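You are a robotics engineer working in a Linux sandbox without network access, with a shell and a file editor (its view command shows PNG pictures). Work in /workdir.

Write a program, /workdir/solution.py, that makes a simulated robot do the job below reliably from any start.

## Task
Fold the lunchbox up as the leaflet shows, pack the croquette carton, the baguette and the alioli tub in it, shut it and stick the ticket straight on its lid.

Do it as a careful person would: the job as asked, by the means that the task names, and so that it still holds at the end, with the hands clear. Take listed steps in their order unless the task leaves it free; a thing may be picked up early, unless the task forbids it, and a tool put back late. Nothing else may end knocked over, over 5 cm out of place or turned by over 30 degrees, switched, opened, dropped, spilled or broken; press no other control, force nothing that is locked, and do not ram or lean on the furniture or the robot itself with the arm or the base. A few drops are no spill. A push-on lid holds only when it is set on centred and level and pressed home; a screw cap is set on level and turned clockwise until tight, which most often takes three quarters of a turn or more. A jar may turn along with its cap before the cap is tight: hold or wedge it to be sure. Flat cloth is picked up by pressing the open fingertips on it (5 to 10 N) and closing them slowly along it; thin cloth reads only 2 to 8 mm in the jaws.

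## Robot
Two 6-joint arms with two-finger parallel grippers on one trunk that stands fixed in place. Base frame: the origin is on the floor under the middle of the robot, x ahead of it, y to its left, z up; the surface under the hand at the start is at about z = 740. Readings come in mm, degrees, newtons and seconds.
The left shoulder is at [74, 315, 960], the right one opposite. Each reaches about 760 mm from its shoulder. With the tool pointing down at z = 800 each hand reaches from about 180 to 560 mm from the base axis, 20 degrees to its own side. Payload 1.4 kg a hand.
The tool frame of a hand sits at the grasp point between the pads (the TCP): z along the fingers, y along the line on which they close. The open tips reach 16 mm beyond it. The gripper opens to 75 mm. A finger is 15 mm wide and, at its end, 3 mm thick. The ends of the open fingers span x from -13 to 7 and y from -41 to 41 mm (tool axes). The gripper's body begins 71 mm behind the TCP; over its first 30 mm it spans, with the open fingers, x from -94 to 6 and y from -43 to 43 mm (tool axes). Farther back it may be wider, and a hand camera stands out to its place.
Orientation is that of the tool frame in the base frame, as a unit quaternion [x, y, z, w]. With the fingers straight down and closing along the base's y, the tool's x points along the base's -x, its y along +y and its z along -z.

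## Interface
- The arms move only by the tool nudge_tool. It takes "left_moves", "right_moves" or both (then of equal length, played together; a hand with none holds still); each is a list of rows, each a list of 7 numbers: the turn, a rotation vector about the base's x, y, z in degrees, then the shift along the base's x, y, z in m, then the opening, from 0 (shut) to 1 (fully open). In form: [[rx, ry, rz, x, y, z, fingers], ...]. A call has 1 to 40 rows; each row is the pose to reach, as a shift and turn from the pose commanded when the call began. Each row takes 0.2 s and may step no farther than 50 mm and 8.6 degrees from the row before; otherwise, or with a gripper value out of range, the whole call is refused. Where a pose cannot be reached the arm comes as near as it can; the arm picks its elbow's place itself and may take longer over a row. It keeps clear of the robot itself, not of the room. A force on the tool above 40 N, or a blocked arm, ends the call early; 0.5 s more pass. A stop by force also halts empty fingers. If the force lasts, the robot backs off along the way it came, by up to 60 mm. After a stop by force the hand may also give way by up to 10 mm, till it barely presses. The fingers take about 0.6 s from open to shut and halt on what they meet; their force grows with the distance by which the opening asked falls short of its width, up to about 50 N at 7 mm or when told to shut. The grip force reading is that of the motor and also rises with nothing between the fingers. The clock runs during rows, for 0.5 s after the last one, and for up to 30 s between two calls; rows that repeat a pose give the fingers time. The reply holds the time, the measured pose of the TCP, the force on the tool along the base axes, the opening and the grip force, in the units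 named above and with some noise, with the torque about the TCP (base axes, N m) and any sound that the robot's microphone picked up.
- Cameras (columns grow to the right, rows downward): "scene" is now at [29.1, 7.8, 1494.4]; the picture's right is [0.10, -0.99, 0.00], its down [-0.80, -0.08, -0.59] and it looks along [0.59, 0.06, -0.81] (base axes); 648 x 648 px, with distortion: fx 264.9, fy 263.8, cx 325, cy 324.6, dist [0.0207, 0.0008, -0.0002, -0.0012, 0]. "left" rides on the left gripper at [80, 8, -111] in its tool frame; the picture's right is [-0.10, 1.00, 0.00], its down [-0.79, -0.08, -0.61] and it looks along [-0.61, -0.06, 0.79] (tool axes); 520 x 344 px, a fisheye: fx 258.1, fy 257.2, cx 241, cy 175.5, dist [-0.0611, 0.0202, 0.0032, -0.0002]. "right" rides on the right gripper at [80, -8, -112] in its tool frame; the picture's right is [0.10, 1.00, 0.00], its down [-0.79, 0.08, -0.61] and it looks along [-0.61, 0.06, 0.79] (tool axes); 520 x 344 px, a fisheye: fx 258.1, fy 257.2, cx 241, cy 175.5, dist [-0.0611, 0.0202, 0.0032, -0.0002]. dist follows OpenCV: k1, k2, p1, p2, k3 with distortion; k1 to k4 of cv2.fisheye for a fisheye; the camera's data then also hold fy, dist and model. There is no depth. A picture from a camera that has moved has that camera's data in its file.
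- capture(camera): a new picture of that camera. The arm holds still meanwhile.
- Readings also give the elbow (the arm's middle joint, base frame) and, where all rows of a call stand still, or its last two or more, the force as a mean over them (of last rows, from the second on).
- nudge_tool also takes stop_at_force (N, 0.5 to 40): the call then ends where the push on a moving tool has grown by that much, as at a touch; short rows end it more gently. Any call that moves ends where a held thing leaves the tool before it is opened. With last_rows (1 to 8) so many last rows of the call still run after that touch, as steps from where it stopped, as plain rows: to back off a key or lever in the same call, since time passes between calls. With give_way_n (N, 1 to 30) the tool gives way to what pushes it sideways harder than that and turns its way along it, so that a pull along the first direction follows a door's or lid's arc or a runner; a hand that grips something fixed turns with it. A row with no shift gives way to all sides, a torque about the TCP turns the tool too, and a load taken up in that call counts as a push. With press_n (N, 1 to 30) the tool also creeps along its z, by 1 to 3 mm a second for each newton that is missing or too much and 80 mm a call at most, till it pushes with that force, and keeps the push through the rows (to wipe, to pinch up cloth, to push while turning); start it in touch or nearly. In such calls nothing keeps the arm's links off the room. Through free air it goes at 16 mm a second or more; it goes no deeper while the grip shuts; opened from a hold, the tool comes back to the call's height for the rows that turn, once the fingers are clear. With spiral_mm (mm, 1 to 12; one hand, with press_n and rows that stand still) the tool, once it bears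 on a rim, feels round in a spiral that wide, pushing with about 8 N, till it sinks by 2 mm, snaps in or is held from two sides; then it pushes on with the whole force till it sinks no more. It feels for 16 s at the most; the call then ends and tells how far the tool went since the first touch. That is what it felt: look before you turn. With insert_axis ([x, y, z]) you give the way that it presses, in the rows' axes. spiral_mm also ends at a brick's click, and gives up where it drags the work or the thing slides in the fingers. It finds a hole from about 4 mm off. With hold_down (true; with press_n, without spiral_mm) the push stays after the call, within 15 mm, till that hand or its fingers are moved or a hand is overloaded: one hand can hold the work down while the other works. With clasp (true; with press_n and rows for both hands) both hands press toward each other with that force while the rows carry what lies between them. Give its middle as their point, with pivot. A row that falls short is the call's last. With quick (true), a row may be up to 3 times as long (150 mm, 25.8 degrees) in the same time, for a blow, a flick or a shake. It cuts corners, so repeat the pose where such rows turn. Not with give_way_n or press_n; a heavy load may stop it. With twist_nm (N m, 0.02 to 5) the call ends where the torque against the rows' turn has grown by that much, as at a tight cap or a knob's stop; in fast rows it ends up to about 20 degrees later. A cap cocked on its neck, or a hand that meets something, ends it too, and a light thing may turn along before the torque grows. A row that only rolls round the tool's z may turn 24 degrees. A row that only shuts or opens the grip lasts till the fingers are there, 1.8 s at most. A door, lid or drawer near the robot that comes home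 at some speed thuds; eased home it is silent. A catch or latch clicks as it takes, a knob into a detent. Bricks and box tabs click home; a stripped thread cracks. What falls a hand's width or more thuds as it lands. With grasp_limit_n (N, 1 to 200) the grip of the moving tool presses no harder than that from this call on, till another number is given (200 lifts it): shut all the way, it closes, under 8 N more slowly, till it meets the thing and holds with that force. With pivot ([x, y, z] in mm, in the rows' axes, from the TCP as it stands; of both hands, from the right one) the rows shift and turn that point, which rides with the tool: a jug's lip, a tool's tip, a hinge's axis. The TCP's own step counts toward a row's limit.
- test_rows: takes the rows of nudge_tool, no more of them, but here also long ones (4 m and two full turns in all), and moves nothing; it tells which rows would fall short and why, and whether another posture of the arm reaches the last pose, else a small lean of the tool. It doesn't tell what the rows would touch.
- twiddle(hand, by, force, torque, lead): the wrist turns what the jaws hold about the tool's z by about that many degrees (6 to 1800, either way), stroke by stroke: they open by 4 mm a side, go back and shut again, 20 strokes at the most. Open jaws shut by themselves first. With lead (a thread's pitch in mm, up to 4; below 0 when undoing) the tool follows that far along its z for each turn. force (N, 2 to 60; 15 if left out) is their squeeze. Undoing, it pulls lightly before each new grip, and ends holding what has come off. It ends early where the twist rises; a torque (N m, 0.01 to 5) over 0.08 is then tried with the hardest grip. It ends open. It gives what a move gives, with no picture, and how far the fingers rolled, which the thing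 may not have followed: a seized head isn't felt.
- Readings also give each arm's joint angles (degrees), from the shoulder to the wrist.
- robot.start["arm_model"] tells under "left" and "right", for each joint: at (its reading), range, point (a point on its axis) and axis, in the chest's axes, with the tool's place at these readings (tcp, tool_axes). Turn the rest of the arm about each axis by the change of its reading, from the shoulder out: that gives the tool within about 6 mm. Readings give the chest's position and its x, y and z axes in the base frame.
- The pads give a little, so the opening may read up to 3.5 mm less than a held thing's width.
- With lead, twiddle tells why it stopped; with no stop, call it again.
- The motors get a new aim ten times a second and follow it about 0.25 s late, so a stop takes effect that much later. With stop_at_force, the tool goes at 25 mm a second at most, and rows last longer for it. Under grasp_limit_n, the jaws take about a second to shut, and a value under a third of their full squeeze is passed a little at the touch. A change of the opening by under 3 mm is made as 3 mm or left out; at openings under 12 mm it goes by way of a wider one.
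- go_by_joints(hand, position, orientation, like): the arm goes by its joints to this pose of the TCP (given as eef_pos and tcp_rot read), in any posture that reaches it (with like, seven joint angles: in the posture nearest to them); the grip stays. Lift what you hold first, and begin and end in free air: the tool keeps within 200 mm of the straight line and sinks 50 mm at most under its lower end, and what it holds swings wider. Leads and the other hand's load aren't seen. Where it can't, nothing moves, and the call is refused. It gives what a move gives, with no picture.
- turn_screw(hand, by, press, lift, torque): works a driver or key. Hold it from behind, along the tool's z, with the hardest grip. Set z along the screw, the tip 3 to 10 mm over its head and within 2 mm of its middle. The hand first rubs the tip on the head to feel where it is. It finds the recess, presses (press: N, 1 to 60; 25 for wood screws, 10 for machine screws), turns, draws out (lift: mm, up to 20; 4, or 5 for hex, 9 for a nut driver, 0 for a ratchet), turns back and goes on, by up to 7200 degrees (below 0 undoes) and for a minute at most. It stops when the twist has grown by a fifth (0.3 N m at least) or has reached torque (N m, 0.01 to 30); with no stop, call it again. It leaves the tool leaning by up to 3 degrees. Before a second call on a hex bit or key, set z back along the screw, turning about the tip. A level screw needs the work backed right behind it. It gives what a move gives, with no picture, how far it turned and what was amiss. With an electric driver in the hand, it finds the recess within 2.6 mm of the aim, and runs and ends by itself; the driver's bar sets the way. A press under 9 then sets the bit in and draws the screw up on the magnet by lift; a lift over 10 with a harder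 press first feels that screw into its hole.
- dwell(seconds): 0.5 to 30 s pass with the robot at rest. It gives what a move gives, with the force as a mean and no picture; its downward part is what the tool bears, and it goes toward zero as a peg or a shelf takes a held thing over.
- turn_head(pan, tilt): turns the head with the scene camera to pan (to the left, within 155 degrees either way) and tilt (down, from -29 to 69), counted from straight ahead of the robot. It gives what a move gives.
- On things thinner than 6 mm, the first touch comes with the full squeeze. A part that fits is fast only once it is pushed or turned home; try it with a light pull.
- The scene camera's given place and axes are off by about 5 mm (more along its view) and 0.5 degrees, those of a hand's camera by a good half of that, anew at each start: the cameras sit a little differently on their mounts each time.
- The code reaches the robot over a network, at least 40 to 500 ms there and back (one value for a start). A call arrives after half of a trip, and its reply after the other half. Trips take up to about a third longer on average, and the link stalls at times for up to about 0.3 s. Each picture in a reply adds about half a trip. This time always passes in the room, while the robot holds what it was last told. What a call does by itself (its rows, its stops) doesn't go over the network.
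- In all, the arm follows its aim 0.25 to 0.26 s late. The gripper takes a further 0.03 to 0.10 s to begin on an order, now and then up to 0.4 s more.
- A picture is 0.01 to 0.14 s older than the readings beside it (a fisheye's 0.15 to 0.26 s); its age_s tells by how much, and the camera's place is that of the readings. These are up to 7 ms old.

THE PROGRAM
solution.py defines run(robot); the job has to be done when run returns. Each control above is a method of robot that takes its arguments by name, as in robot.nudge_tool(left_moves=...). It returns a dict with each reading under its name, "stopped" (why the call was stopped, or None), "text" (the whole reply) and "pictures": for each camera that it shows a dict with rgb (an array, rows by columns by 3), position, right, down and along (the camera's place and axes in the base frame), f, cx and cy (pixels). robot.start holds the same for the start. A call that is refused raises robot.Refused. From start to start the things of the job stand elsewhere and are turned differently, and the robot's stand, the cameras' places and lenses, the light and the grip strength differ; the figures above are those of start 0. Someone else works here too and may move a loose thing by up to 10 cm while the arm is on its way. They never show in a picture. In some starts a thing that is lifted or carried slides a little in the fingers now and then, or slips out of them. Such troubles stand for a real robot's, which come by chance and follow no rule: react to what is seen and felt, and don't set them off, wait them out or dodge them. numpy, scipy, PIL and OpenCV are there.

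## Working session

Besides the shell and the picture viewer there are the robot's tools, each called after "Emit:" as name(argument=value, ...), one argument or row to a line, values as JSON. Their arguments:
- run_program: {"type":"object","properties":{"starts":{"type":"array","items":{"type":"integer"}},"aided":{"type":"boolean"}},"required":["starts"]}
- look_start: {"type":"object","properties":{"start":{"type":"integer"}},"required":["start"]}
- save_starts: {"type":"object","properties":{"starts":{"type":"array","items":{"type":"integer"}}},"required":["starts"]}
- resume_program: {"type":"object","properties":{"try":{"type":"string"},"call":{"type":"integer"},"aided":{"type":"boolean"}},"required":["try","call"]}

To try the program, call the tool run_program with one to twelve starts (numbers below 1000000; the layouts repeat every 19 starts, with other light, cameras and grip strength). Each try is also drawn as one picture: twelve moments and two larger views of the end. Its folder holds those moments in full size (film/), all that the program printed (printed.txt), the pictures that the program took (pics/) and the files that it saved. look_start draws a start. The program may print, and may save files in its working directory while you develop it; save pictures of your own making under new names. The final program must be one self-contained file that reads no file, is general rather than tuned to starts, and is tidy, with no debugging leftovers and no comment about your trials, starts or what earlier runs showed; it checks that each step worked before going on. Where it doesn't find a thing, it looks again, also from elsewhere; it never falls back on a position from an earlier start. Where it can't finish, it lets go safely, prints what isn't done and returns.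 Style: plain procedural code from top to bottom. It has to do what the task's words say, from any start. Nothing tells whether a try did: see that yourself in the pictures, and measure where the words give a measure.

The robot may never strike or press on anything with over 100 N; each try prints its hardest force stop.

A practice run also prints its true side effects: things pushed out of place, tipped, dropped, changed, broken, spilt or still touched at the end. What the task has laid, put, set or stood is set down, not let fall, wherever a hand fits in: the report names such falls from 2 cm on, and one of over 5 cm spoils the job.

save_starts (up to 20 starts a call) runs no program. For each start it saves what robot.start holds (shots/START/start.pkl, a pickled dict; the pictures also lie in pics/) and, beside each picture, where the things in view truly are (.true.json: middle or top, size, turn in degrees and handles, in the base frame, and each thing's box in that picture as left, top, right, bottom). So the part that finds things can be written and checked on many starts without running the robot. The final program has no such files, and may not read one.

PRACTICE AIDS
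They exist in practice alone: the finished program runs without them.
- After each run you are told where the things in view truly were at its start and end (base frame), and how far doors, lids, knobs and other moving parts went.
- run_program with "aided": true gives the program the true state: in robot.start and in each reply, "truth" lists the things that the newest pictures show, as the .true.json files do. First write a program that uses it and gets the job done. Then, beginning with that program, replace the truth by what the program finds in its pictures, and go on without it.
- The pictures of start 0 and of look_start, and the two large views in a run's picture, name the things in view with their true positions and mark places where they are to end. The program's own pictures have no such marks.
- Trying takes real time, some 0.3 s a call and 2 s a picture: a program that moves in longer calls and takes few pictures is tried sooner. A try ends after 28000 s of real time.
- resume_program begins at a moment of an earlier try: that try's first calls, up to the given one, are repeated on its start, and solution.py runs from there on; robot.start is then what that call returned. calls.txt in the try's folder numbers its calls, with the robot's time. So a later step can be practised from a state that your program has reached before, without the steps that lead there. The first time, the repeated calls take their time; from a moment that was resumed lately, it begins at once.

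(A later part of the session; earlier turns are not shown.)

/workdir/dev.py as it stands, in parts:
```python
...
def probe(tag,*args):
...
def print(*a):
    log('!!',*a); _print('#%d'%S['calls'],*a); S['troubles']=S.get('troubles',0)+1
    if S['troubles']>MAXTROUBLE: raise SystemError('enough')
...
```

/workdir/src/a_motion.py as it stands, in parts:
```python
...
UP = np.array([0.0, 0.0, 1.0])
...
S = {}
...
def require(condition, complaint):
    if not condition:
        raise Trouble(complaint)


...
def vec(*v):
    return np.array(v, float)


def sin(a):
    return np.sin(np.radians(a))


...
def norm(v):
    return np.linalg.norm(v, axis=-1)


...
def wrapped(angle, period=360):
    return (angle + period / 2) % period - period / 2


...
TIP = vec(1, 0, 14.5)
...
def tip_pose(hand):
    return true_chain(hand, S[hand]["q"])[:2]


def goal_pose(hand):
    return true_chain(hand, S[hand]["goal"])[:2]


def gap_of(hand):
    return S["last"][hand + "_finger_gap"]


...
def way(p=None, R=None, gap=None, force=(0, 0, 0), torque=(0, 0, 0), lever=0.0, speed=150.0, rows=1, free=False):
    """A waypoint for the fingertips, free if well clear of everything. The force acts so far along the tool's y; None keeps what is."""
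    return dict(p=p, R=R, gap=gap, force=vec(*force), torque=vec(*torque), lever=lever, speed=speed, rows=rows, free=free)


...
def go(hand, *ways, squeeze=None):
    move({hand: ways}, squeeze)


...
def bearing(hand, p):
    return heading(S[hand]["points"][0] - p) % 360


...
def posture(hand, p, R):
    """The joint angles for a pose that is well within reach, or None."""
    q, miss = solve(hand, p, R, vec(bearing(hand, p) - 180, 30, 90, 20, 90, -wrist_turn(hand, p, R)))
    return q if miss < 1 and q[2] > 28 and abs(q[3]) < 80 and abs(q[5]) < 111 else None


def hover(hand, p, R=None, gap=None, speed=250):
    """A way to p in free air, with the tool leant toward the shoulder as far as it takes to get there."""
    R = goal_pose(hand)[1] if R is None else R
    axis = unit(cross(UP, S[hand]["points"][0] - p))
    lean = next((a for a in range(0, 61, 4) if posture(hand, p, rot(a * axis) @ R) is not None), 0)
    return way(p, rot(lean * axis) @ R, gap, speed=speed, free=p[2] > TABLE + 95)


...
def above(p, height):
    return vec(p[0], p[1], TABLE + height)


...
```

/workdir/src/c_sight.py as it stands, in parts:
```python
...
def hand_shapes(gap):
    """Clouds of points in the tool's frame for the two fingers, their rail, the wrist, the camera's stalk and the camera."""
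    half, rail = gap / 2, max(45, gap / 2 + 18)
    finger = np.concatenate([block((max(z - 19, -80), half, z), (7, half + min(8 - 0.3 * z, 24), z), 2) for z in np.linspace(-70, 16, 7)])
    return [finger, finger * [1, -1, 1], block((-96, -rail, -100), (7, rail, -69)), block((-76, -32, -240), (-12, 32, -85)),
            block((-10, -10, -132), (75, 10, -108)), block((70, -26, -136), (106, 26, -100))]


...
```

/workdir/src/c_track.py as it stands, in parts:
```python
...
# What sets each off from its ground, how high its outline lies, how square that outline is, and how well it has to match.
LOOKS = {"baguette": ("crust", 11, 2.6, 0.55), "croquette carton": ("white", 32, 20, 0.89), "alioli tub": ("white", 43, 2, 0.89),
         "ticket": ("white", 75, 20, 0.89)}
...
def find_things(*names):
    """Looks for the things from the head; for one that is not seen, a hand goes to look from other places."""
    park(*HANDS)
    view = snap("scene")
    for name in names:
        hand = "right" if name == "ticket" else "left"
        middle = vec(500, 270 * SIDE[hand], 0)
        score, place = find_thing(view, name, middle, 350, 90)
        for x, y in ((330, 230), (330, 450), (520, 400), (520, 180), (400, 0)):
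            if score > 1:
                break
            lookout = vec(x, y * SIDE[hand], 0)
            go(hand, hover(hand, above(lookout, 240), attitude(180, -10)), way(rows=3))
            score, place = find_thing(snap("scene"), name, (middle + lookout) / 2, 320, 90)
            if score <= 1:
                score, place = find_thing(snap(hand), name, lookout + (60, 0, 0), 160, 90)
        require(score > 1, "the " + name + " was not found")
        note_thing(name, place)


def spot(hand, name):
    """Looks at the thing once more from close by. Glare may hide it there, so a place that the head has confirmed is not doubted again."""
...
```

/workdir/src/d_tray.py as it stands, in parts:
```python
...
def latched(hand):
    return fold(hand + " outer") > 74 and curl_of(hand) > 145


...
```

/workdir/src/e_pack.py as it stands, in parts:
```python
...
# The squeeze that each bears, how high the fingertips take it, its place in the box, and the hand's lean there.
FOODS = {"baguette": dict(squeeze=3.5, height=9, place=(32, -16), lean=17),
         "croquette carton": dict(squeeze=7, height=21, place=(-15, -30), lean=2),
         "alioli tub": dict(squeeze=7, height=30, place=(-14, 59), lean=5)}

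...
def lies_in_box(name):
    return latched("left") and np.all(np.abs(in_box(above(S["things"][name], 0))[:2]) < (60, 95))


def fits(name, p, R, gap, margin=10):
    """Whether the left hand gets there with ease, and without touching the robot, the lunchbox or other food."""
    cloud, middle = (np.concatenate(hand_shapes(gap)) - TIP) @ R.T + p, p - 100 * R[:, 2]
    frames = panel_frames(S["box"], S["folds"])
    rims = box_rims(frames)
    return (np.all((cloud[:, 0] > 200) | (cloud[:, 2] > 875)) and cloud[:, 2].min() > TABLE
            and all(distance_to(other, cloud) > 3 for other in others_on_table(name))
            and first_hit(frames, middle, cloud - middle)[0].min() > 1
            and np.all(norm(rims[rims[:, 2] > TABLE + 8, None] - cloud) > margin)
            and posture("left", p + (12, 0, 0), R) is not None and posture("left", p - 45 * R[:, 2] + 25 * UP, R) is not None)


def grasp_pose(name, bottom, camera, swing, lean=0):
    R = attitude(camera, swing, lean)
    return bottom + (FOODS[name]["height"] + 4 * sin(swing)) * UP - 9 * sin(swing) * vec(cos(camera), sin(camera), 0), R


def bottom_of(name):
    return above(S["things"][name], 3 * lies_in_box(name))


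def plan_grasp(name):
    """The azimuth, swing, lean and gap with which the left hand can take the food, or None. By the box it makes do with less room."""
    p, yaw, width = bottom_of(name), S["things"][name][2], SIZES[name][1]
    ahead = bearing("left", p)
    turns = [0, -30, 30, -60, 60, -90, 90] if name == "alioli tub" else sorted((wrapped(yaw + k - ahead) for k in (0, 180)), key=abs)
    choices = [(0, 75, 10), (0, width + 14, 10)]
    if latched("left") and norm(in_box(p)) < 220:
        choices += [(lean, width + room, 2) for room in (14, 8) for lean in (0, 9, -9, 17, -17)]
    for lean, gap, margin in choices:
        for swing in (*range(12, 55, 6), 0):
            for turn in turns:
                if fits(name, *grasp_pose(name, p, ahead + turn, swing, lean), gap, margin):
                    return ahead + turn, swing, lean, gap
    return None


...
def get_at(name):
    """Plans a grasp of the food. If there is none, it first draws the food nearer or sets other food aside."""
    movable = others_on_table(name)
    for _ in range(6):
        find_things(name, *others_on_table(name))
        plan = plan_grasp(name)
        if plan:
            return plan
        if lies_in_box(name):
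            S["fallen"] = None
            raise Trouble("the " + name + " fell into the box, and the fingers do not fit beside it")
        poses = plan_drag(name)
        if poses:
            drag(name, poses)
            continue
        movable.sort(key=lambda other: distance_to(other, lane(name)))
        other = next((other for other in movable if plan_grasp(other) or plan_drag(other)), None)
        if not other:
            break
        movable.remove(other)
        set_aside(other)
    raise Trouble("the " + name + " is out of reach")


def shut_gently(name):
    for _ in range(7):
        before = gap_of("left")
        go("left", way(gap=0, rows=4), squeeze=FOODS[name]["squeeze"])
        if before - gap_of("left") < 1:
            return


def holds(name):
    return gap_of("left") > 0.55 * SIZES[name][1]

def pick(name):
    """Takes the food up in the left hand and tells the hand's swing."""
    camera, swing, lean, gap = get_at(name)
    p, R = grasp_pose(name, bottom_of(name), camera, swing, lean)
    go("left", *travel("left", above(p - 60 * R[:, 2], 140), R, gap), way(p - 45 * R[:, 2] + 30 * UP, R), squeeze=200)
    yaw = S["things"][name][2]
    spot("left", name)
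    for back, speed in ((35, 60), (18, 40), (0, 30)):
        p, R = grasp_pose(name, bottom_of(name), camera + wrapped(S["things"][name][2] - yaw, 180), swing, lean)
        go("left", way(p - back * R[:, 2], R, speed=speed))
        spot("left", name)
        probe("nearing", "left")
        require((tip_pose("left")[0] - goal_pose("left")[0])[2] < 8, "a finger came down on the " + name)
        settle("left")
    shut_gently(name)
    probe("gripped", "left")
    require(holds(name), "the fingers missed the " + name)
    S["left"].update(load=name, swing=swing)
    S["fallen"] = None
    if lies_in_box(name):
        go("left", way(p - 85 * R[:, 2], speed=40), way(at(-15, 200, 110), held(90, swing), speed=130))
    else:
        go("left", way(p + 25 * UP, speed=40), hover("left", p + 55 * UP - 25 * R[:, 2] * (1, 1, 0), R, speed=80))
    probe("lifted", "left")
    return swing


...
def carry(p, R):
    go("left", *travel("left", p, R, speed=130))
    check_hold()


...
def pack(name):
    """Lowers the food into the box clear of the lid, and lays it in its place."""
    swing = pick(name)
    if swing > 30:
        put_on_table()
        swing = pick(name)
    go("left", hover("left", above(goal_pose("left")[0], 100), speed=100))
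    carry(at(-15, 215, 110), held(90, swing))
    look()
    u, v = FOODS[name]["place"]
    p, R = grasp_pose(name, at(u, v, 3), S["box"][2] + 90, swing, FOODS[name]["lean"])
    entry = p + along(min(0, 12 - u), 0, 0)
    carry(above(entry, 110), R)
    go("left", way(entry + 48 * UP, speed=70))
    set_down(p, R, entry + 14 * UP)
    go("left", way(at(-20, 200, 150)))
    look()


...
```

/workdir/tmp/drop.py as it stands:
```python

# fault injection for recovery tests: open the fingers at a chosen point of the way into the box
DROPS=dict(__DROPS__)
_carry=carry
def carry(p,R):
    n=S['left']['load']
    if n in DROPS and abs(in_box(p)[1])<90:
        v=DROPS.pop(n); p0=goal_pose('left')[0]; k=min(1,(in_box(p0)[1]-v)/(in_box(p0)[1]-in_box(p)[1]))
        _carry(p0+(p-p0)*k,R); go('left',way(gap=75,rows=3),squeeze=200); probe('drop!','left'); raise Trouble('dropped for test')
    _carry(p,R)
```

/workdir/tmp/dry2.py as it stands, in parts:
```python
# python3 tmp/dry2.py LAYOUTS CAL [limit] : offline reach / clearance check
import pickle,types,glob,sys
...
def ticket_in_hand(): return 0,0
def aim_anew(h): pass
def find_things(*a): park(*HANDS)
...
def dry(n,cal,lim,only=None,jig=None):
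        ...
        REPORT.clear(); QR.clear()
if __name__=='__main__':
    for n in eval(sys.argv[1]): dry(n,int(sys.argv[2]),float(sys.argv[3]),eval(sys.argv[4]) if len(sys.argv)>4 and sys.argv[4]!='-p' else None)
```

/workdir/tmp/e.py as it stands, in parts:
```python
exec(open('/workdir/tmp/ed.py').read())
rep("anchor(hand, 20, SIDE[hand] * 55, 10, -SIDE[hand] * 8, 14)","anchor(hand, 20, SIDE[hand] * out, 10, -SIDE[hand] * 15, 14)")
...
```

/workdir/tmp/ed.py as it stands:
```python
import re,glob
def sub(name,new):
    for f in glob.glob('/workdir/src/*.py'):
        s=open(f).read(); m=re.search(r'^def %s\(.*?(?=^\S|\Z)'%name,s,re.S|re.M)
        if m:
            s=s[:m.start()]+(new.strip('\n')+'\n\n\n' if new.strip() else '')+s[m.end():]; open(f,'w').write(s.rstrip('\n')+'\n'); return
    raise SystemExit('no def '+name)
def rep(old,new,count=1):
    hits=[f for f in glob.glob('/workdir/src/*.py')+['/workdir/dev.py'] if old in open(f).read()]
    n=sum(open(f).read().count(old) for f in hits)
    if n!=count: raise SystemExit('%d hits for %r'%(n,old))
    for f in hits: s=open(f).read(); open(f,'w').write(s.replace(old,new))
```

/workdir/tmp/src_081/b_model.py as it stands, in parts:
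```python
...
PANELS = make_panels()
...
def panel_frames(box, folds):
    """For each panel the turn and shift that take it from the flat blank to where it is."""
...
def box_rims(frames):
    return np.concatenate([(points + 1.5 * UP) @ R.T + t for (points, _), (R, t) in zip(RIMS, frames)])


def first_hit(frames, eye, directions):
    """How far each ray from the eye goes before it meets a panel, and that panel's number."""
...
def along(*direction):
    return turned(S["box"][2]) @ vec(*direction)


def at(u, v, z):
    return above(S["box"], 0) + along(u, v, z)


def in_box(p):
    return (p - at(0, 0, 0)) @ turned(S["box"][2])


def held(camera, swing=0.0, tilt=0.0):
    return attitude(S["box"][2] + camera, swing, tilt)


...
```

```bash
cd /workdir && export OMP_NUM_THREADS=1 && sed -i 's/^def aim_anew(h): pass/def aim_anew(h): pass\ndef take(r): pass/' tmp/dry2.py && sed -i 's/above(lookout, 240)/above(lookout, 260)/' src/c_track.py && python3 tmp/dry2.py "[7]" 55 8 | cut -c1-250; python3 tmp/dry2.py "[7]" 43 2 "[3,14,15,16]" -p | cut -c1-400; cat > tmp/t22.py <<'E'
import sys; sys.argv=sys.argv[:1]
src0=open('tmp/dry2.py').read(); exec(src0[:src0.index("if __name__")])
dry(7,43,-99,[3]); S['folds']={k:90 for k in PANELS if k not in('base','lid','tuck') and 'wing' not in k}
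import time
for n in FOODS:
    S['packed']=[m for m in FOODS if m!=n]
    for v in ((-16,20,175) if n!='alioli tub' else (50,64,140)):
        out=[]
        for u in (-32,-25,-15,0,12,22,28,33):
            S['things'][n]=vec(*at(u,v,0)[:2],97); t=time.time(); g=plan_grasp(n); out.append('-%.0fs'%(time.time()-t) if not g else '%d/%d/%d/%d'%g)
        print(n[:3],v,*out)
E
python3 tmp/t22.py
```

```text
L7 s5 t77 b LIMIT 8 [85. 63.  4.] [ 88. -72.  46.]
L7 s7 t202 l table 6 finger [-47.  84.  10.]
L7 s11 t320 r feeder 5 [  -4. -209.    8.]
L7 s12 t425 l PLATE 7 cam [-14. 100. 119.]
L7 s20 t906 r feeder 6 [  63. -324.   75.] | b LIMIT -19 [ 22. -20.  67.] [-23. -20.  73.]
L7 s14 t46 l back 0 finger [ 32. -18.  14.] | l lid 0 rail [ 32. -18.  14.]
bag -16 97/0/17/55 97/12/-9/55 97/12/0/55 97/18/0/55 97/12/9/55 97/30/9/55 97/12/17/49 97/18/17/49
bag 20 97/0/17/55 97/12/-9/49 97/12/0/55 97/12/0/55 97/12/9/55 97/30/9/55 97/12/17/49 97/18/17/49
bag 175 97/12/0/75 97/12/0/75 97/12/0/75 97/42/0/75 97/36/0/75 97/36/0/75 97/36/0/75 97/42/0/75
cro -16 97/12/17/66 97/18/17/66 97/12/0/66 97/30/0/66 97/18/9/66 97/12/17/66 97/18/17/60 -1s
cro 20 97/12/17/66 97/12/17/66 97/12/0/66 97/30/0/66 97/18/9/66 97/12/17/66 97/18/17/60 -1s
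cro 175 97/12/0/75 97/12/0/75 97/12/0/75 97/42/0/75 97/36/0/75 97/42/0/75 97/36/0/75 97/42/0/75
ali 50 200/12/0/70 201/18/0/70 202/24/0/70 203/36/0/70 204/42/0/70 205/48/0/70 205/48/0/70 176/42/9/70
ali 64 112/24/9/70 112/12/9/70 143/30/9/70 115/24/9/70 115/24/17/70 116/36/17/70 -2s -2s
ali 140 92/18/0/75 92/24/0/75 93/24/0/75 124/54/0/70 125/36/0/70 126/42/0/70 126/42/0/70 126/42/0/70
```

```bash
cd /workdir && export OMP_NUM_THREADS=1 && python3 - <<'E'
exec(open('tmp/ed.py').read())
rep('np.linspace(-70, 16, 7)])','np.linspace(-70, 16, 15)])')
rep('''    cloud, middle = (np.concatenate(hand_shapes(gap)) - TIP) @ R.T + p, p - 100 * R[:, 2]
    frames = panel_frames(S["box"], S["folds"])
    rims = box_rims(frames)
''','''    cloud, frames = (np.concatenate(hand_shapes(gap)) - TIP) @ R.T + p, panel_frames(S["box"], S["folds"])
    rims, spokes = box_rims(frames), ((p - 100 * R[:, 2], cloud), (p, cloud[(cloud - p) @ R[:, 2] > -20]))
''')
rep('and first_hit(frames, middle, cloud - middle)[0].min() > 1','and all(first_hit(frames, hub, ends - hub)[0].min() > 1 for hub, ends in spokes)')
rep('''    ahead = bearing("left", p)
    turns = [0, -30, 30, -60, 60, -90, 90] if name == "alioli tub" else sorted((wrapped(yaw + k - ahead) for k in (0, 180)), key=abs)
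    choices = [(0, 75, 10), (0, width + 14, 10)]
    if latched("left") and norm(in_box(p)) < 220:
        choices += [(lean, width + room, 2) for room in (14, 8) for lean in (0, 9, -9, 17, -17)]
''','''    ahead, choices = bearing("left", p), [(0, 75, 10), (0, width + 14, 10)]
    if latched("left") and norm(in_box(p)) < 220:
        ahead = S["box"][2] + 90
        choices += [(lean, width + room, 3) for room in (14, 8) for lean in (0, 9, -9, 17, -17)]
    turns = [0, -30, 30, -60, 60, -90, 90] if name == "alioli tub" else sorted((wrapped(yaw + k - ahead) for k in (0, 180)), key=abs)
''')
E
python3 tmp/t22.py; sed 's/__DROPS__/{"baguette":-10,"croquette carton":-5,"alioli tub":62}/' tmp/drop.py > tmp/x.py; python3 mk.py --trouble 5 --first 14 --run 089_start38 --extra tmp/x.py
```

```text
bag -16 -1s 97/12/-9/49 97/24/0/55 97/18/0/55 97/12/9/55 97/24/9/49 97/12/17/49 97/18/17/49
bag 20 -1s -1s 97/12/-9/55 97/12/0/55 97/12/9/55 97/36/9/55 97/12/17/49 97/18/17/49
bag 175 97/12/0/75 97/12/0/75 97/18/0/75 97/42/0/75 97/36/0/75 97/42/0/75 97/36/0/75 97/42/0/75
cro -16 -1s -1s 97/36/-9/66 97/30/0/66 97/18/9/66 97/12/17/66 97/24/17/60 -1s
cro 20 -1s -1s 97/12/-9/60 97/30/0/66 97/18/9/66 97/12/17/66 97/24/17/60 -1s
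cro 175 97/12/0/75 97/12/0/75 97/12/0/75 97/42/0/75 97/36/0/75 97/42/0/75 97/36/0/75 97/42/0/75
ali 50 180/12/9/70 180/12/9/70 180/18/9/70 90/12/0/75 90/12/9/70 180/36/9/70 150/42/17/70 180/42/17/70
ali 64 -2s -3s 90/18/-9/70 90/12/0/70 90/12/9/70 90/12/17/70 -3s -2s
ali 140 90/18/0/75 90/18/0/75 90/18/0/75 90/12/0/70 120/42/0/70 90/48/0/70 120/42/0/70 120/42/0/70
resume 089_start38 call 544
```

```bash
cd /workdir && export OMP_NUM_THREADS=1 && python3 - <<'E'
exec(open('tmp/ed.py').read())
rep('carry(above(entry, 110), R)','carry(above(p + along(-u, 0, 0), 110), R)')
E
python3 mk.py --trouble 5 --first 14 --run 089_start38 --extra tmp/x.py
```

```text
resume 089_start38 call 544
```

Emit:
resume_program(
  try="089_start38",
  call=544,
  aided=true,
)

```text
start 38: the program ran to its end; ended at 1063 s after 202 calls; force stops 0; side effects: order roll was dropped, not set down; baguette was let fall 10 cm into its place; picture: runs/092_start38/film.png
truly, at the start (base frame, mm): lunchbox middle [313.0, 19.0, 741.0], turned -72.0 degrees; croquette carton middle [469.0, 294.0, 756.0], turned 56.0 degrees; lunchbox inside top [317.0, 20.0, 743.0], turned -72.0 degrees; baguette middle [677.0, 387.0, 755.0], turned -51.0 degrees; alioli tub middle [497.0, 415.0, 762.0], turned 90.0 degrees; ticket middle [498.0, -266.0, 815.0], turned -70.0 degrees; lunchbox front wall middle [225.0, -10.0, 741.0], turned to 0.0 degrees (shut 90.0, open 0.0); lunchbox right front ear middle [266.0, -131.0, 741.0], turned to -0.0 degrees (shut 90.0, open 0.0); lunchbox right outer wall middle [356.0, -109.0, 741.0], turned to 0.0 degrees (shut 90.0, open 0.0); lunchbox right wall top middle [367.0, -142.0, 741.0], turned to 0.0 degrees (shut 90.0, open 0.0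); lunchbox back wall middle [401.0, 48.0, 741.0], turned to -0.0 degrees (shut 90.0, open 0.0); lunchbox right back ear middle [440.0, -73.0, 741.0], turned to 0.0 degrees (shut 90.0, open 0.0); lunchbox left front ear middle [186.0, 111.0, 741.0], turned to -0.0 degrees (shut 90.0, open 0.0); lunchbox right inner wall middle [378.0, -175.0, 741.0], turned to 0.0 degrees (shut 90.0, open 0.0); lunchbox left outer wall middle [270.0, 147.0, 741.0], turned to 0.0 degrees (shut 90.0, open 0.0); lunchbox left wall top middle [259.0, 180.0, 741.0], turned to 0.0 degrees (shut 90.0, open 0.0)
truly, at the end (base frame, mm): lunchbox middle [412.0, -1.0, 741.0], turned -86.0 degrees; croquette carton middle [347.0, 505.0, 756.0], turned 0.0 degrees; lunchbox inside top [416.0, -1.0, 743.0], turned -86.0 degrees; baguette middle [420.0, 0.0, 758.0], turned -74.0 degrees; alioli tub middle [487.0, 501.0, 762.0], turned 77.0 degrees; ticket middle [498.0, -266.0, 815.0], turned -70.0 degrees; lunchbox left lid wing middle [468.0, 119.0, 865.0], turned to 0.0 degrees (shut 90.0, open 0.0); label feeder middle [539.0, -251.0, 777.0], turned -70.0 degrees; lunchbox left wall top middle [405.0, 99.0, 804.0], turned to 90.5 degrees (shut 90.0, open 0.0); lunchbox right wall top middle [420.0, -101.0, 805.0], turned to 90.1 degrees (shut 90.0, open 0.0); lunchbox right lid wing middle [485.0, -111.0, 865.0], turned to 0.0 degrees (shut 90.0, open 0.0); lunchbox left outer wall middle [404.0, 102.0, 773.0], turned to 89.6 degrees (shut 90.0, open 0.0); lunchbox right outer wall middle [420.0, -104.0, 773.0], turned to 89.6 degrees (shut 90.0, open 0.0); lunchbox left inner wall middle [405.0, 95.0, 773.0], turned to 88.8 degrees (shut 90.0, open 0.0); lunchbox right inner wall middle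 [420.0, -97.0, 773.0], turned to 89.3 degrees (shut 90.0, open 0.0)
truly, parts that move: lunchbox front wall turns from 90 (shut) to 0 (open) degrees: 0 at the start, 0 to 130.7 on the way, 90.6 at the end; lunchbox right front ear turns from 90 (shut) to 0 (open) degrees: -0 at the start, -0 to 172 on the way, 89.5 at the end; lunchbox right outer wall turns from 90 (shut) to 0 (open) degrees: 0 at the start, 0 to 90.4 on the way, 89.6 at the end; lunchbox right wall top turns from 90 (shut) to 0 (open) degrees: 0 at the start, 0 to 99.5 on the way, 90.1 at the end; lunchbox back wall turns from 90 (shut) to 0 (open) degrees: -0 at the start, -0 to 90 on the way, 89.4 at the end; lunchbox right back ear turns from 90 (shut) to 0 (open) degrees: 0 at the start, 0 to 172 on the way, 89.5 at the end; lunchbox left front ear turns from 90 (shut) to 0 (open) degrees: -0 at the start, -0 to 172 on the way, 89.5 at the end; lunchbox right inner wall turns from 90 (shut) to 0 (open) degrees: 0 at the start, 0 to 102.2 on the way, 89.3 at the end
#625 pack the baguette: dropped for test
#668 pack the baguette: something slipped out of the fingers
#692 pack the baguette: a finger came down on the baguette
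#736 pack the baguette: something slipped out of the fingers
#736 Not done: pack the baguette, pack the croquette carton, pack the alioli tub, fold the lid's flaps, crease the lid, shut the lid, stick the ticket on, press the lid home
```

```bash
cd /workdir && cp runs/092_start38/data.pkl data/r/092_38.pkl; python3 tmp/lg.py '092_*' 14 90 | sed -n '/drop!/,$p' | cut -c1-150 | head -48
```

```text
drop! #622 l [-2,-9,109]e[-2,1,-1] r0F[1,0,0] g 75.0 | [0,1,0]
!! pack the baguette: dropped for test
guess #643 0.09687016 0.8854314002828855 | [-1,0,0]
survey e15 #643 [408,3,0] moved [0,1,0] q0.89 | ERR [1,0,0]
things e16 #645 s1.28 s1.06 s1.08 bag[417,-2,-83] err[0,1,0] z18 t0 cro[358,504,0] err[-1,-2,0] z16 t0 ali[497,499,0] err[-2,-2,0] z22 t0
spot e17 #648 l1.66 bag[417,-7,-83] err[0,-4,0] z18 t0
spot e18 #651 l1.64 bag[416,-7,-83] err[-1,-4,0] z18 t0
nearing #651 l [2,-4,43]e[-1,1,-4] r0F[0,1,1] g 54.9 |
spot e19 #656 l1.61 bag[416,-8,-83] err[-1,-5,-1] z18 t0
nearing #656 l [5,-7,29]e[0,1,-2] r0F[-2,3,1] g 54.9 |
spot e20 #663 l1.56 bag[417,-10,-83] err[0,-7,0] z19 t0
nearing #663 l [9,-13,13]e[1,0,0] r0F[-3,4,1] g 54.9 |
gripped #666 l [10,-13,14]e[1,0,1] r0F[0,1,0] g 37.4 |
>> #667 stopped in row 4 (left hand): the held thing left the tool; the commanded pose is now the measured one
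!! pack the baguette: something slipped out of the fingers
guess #684 0.09786573 0.938375350140056 | [-1,0,0]
survey e21 #684 [408,2,0] moved [1,0,0] q0.94 | ERR [1,0,0]
things e22 #686 s1.27 s1.06 s1.08 bag[417,0,-81] err[0,1,0] z18 t0 cro[358,504,0] err[-1,-2,0] z16 t0 ali[497,499,0] err[-2,-2,0] z22 t0
spot e23 #689 l1.56 bag[416,-14,-81] err[-1,-13,0] z18 t0
spot e24 #692 l1.49 bag[416,-18,-81] err[-2,-17,0] z20 t1
nearing #692 l [14,-6,51]e[8,-5,8] r2F[-2,1,3] g 54.9 | lid-2 LI. LT. RI. RT.
!! pack the baguette: a finger came down on the baguette
guess #705 0.09916461 0.9429763560500696 | [-1,0,0]
survey e25 #705 [420,-1,4] moved [12,-3,4] q0.94 | ERR [1,0,0] LI87 LT93 RI87 RT93 lid.
things e26 #707 s1.27 s1.06 s1.08 bag[430,-3,-77] err[0,1,0] z18 t0 cro[358,504,0] err[-1,-2,0] z16 t0 ali[497,499,0] err[-2,-2,0] z22 t0
spot e27 #710 l1.65 bag[431,-7,-77] err[1,-3,0] z18 t0
spot e28 #713 l1.65 bag[430,-9,-78] err[0,-5,0] z18 t0
nearing #713 l [1,-2,46]e[-3,0,-1] r0F[0,-1,2] g 54.9 | [-1,0,0]
spot e29 #720 l1.61 bag[430,-9,-77] err[0,-5,0] z18 t0
nearing #720 l [5,-9,30]e[-1,-1,-1] r0F[-3,3,0] g 54.9 | [-1,0,0]
spot e30 #727 l1.56 bag[431,-9,-77] err[1,-5,0] z18 t0
nearing #727 l [10,-12,12]e[1,-1,-1] r0F[-2,3,2] g 54.9 | [-1,0,0]
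gripped #734 l [11,-12,15]e[2,-2,2] r0F[-1,0,1] g 36.8 | [-1,0,0]
>> #735 stopped in row 5 (left hand): the held thing left the tool; the commanded pose is now the measured one
!! pack the baguette: something slipped out of the fingers
!! Not done: pack the baguette, pack the croquette carton, pack the alioli tub, fold the lid's flaps, crease the lid, shut the lid, stick the ticket o
```

```bash
cd /workdir && export OMP_NUM_THREADS=1 && python3 - <<'E'
exec(open('tmp/ed.py').read())
rep('carry(above(p + along(-u, 0, 0), 110), R)','carry(above(entry, 110), R)')
rep('''    ahead, choices = bearing("left", p), [(0, 75, 10), (0, width + 14, 10)]
    if latched("left") and norm(in_box(p)) < 220:
        ahead = S["box"][2] + 90
        choices += [(lean, width + room, 3) for room in (14, 8) for lean in (0, 9, -9, 17, -17)]
''','''    ahead, choices = bearing("left", p), [(0, 75, 10), (0, width + 14, 10), (0, width + 8, 3)]
    if lies_in_box(name):
        ahead, lean = S["box"][2] + 90, np.clip(9 + in_box(p)[0] / 2, -5, 17)
        choices = [(lean + more, width + room, 2) for room in (14, 8) for more in (0, 5, -5)]
''')
rep('or None. By the box it makes do with less room."""','or None."""')
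rep('(FOODS[name]["height"] + 4 * sin(swing)) * UP','(FOODS[name]["height"] + 4 * sin(swing) + 8 * abs(sin(lean))) * UP')
rep('dict(squeeze=3.5, height=9,','dict(squeeze=5, height=6.5,')
rep('("crust", 11, 2.6, 0.55)','("crust", 13.5, 2.6, 0.55)')
sub('shut_gently','''
def shut_gently(name):
    """Closes the fingers softly until they meet the food, and only then squeezes as hard as it bears."""
    for _ in range(7):
        before = gap_of("left")
        go("left", way(gap=0, rows=4), squeeze=0.7 * FOODS[name]["squeeze"])
        if before - gap_of("left") < 1:
            break
    go("left", way(rows=2), squeeze=FOODS[name]["squeeze"])
''')
rep('''    yaw = S["things"][name][2]
    spot("left", name)
    for back, speed in ((35, 60), (18, 40), (0, 30)):
        p, R = grasp_pose(name, bottom_of(name), camera + wrapped(S["things"][name][2] - yaw, 180), swing, lean)
        go("left", way(p - back * R[:, 2], R, speed=speed))
        spot("left", name)
        probe("nearing", "left")
        require((tip_pose("left")[0] - goal_pose("left")[0])[2] < 8, "a finger came down on the " + name)
''','''    yaw, on_table = S["things"][name][2], not lies_in_box(name)
    if on_table:
        spot("left", name)
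    for back, speed in ((35, 60), (18, 40), (0, 30)):
        p, R = grasp_pose(name, bottom_of(name), camera + wrapped(S["things"][name][2] - yaw, 180), swing, lean)
        go("left", way(p - back * R[:, 2], R, speed=speed))
        if on_table:
            spot("left", name)
        probe("nearing", "left")
        require((tip_pose("left")[0] - goal_pose("left")[0])[2] < 8, "the hand met something on its way to the " + name)
''')
rep('probe("gripped", "left")\n    require(holds','probe("gripped", "left", S["last"]["left_grasp_force"])\n    require(holds')
rep('''    if lies_in_box(name):
        go("left", way(p - 85 * R[:, 2], speed=40), way(at(-15, 200, 110), held(90, swing), speed=130))
    else:
        go("left", way(p + 25 * UP, speed=40), hover("left", p + 55 * UP - 25 * R[:, 2] * (1, 1, 0), R, speed=80))
''','''    if on_table:
        go("left", way(p + 25 * UP, speed=40), hover("left", p + 55 * UP - 25 * R[:, 2] * (1, 1, 0), R, speed=80))
    else:
        go("left", way(p + 25 * UP, speed=40), way(above(p, 110), speed=80), way(at(-15, 200, 110), held(90, swing), speed=130))
''')
rep('dict(squeeze=7, height=21','dict(squeeze=7.5, height=21')
rep('dict(squeeze=7, height=30','dict(squeeze=7.5, height=30')
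E
python3 tmp/t22.py | grep -v '1[47][05]'; python3 mk.py --trouble 5 --first 14 --run 089_start55 --extra tmp/x.py
```

```text
bag -16 -0s 97/12/-8/49 97/18/1/55 97/12/9/55 97/12/15/55 97/18/12/55 97/12/17/49 97/18/17/49
bag 20 -0s 97/0/-8/49 97/12/-3/55 97/12/9/55 97/12/15/55 97/18/12/55 97/12/17/49 97/18/17/49
cro -16 -0s -1s 97/24/-3/66 97/12/9/66 97/12/15/66 97/12/17/66 97/18/17/60 -0s
cro 20 -0s -0s 97/12/-3/66 97/12/9/66 97/12/15/66 97/12/17/66 97/18/17/60 -0s
ali 50 180/12/0/64 180/12/1/64 180/18/6/70 90/12/9/70 90/12/15/70 90/12/17/70 150/42/17/70 150/42/17/70
ali 64 -2s -2s 90/18/-3/70 90/12/9/70 90/12/15/70 90/12/17/70 120/30/22/64 -2s
resume 089_start55 call 640
```

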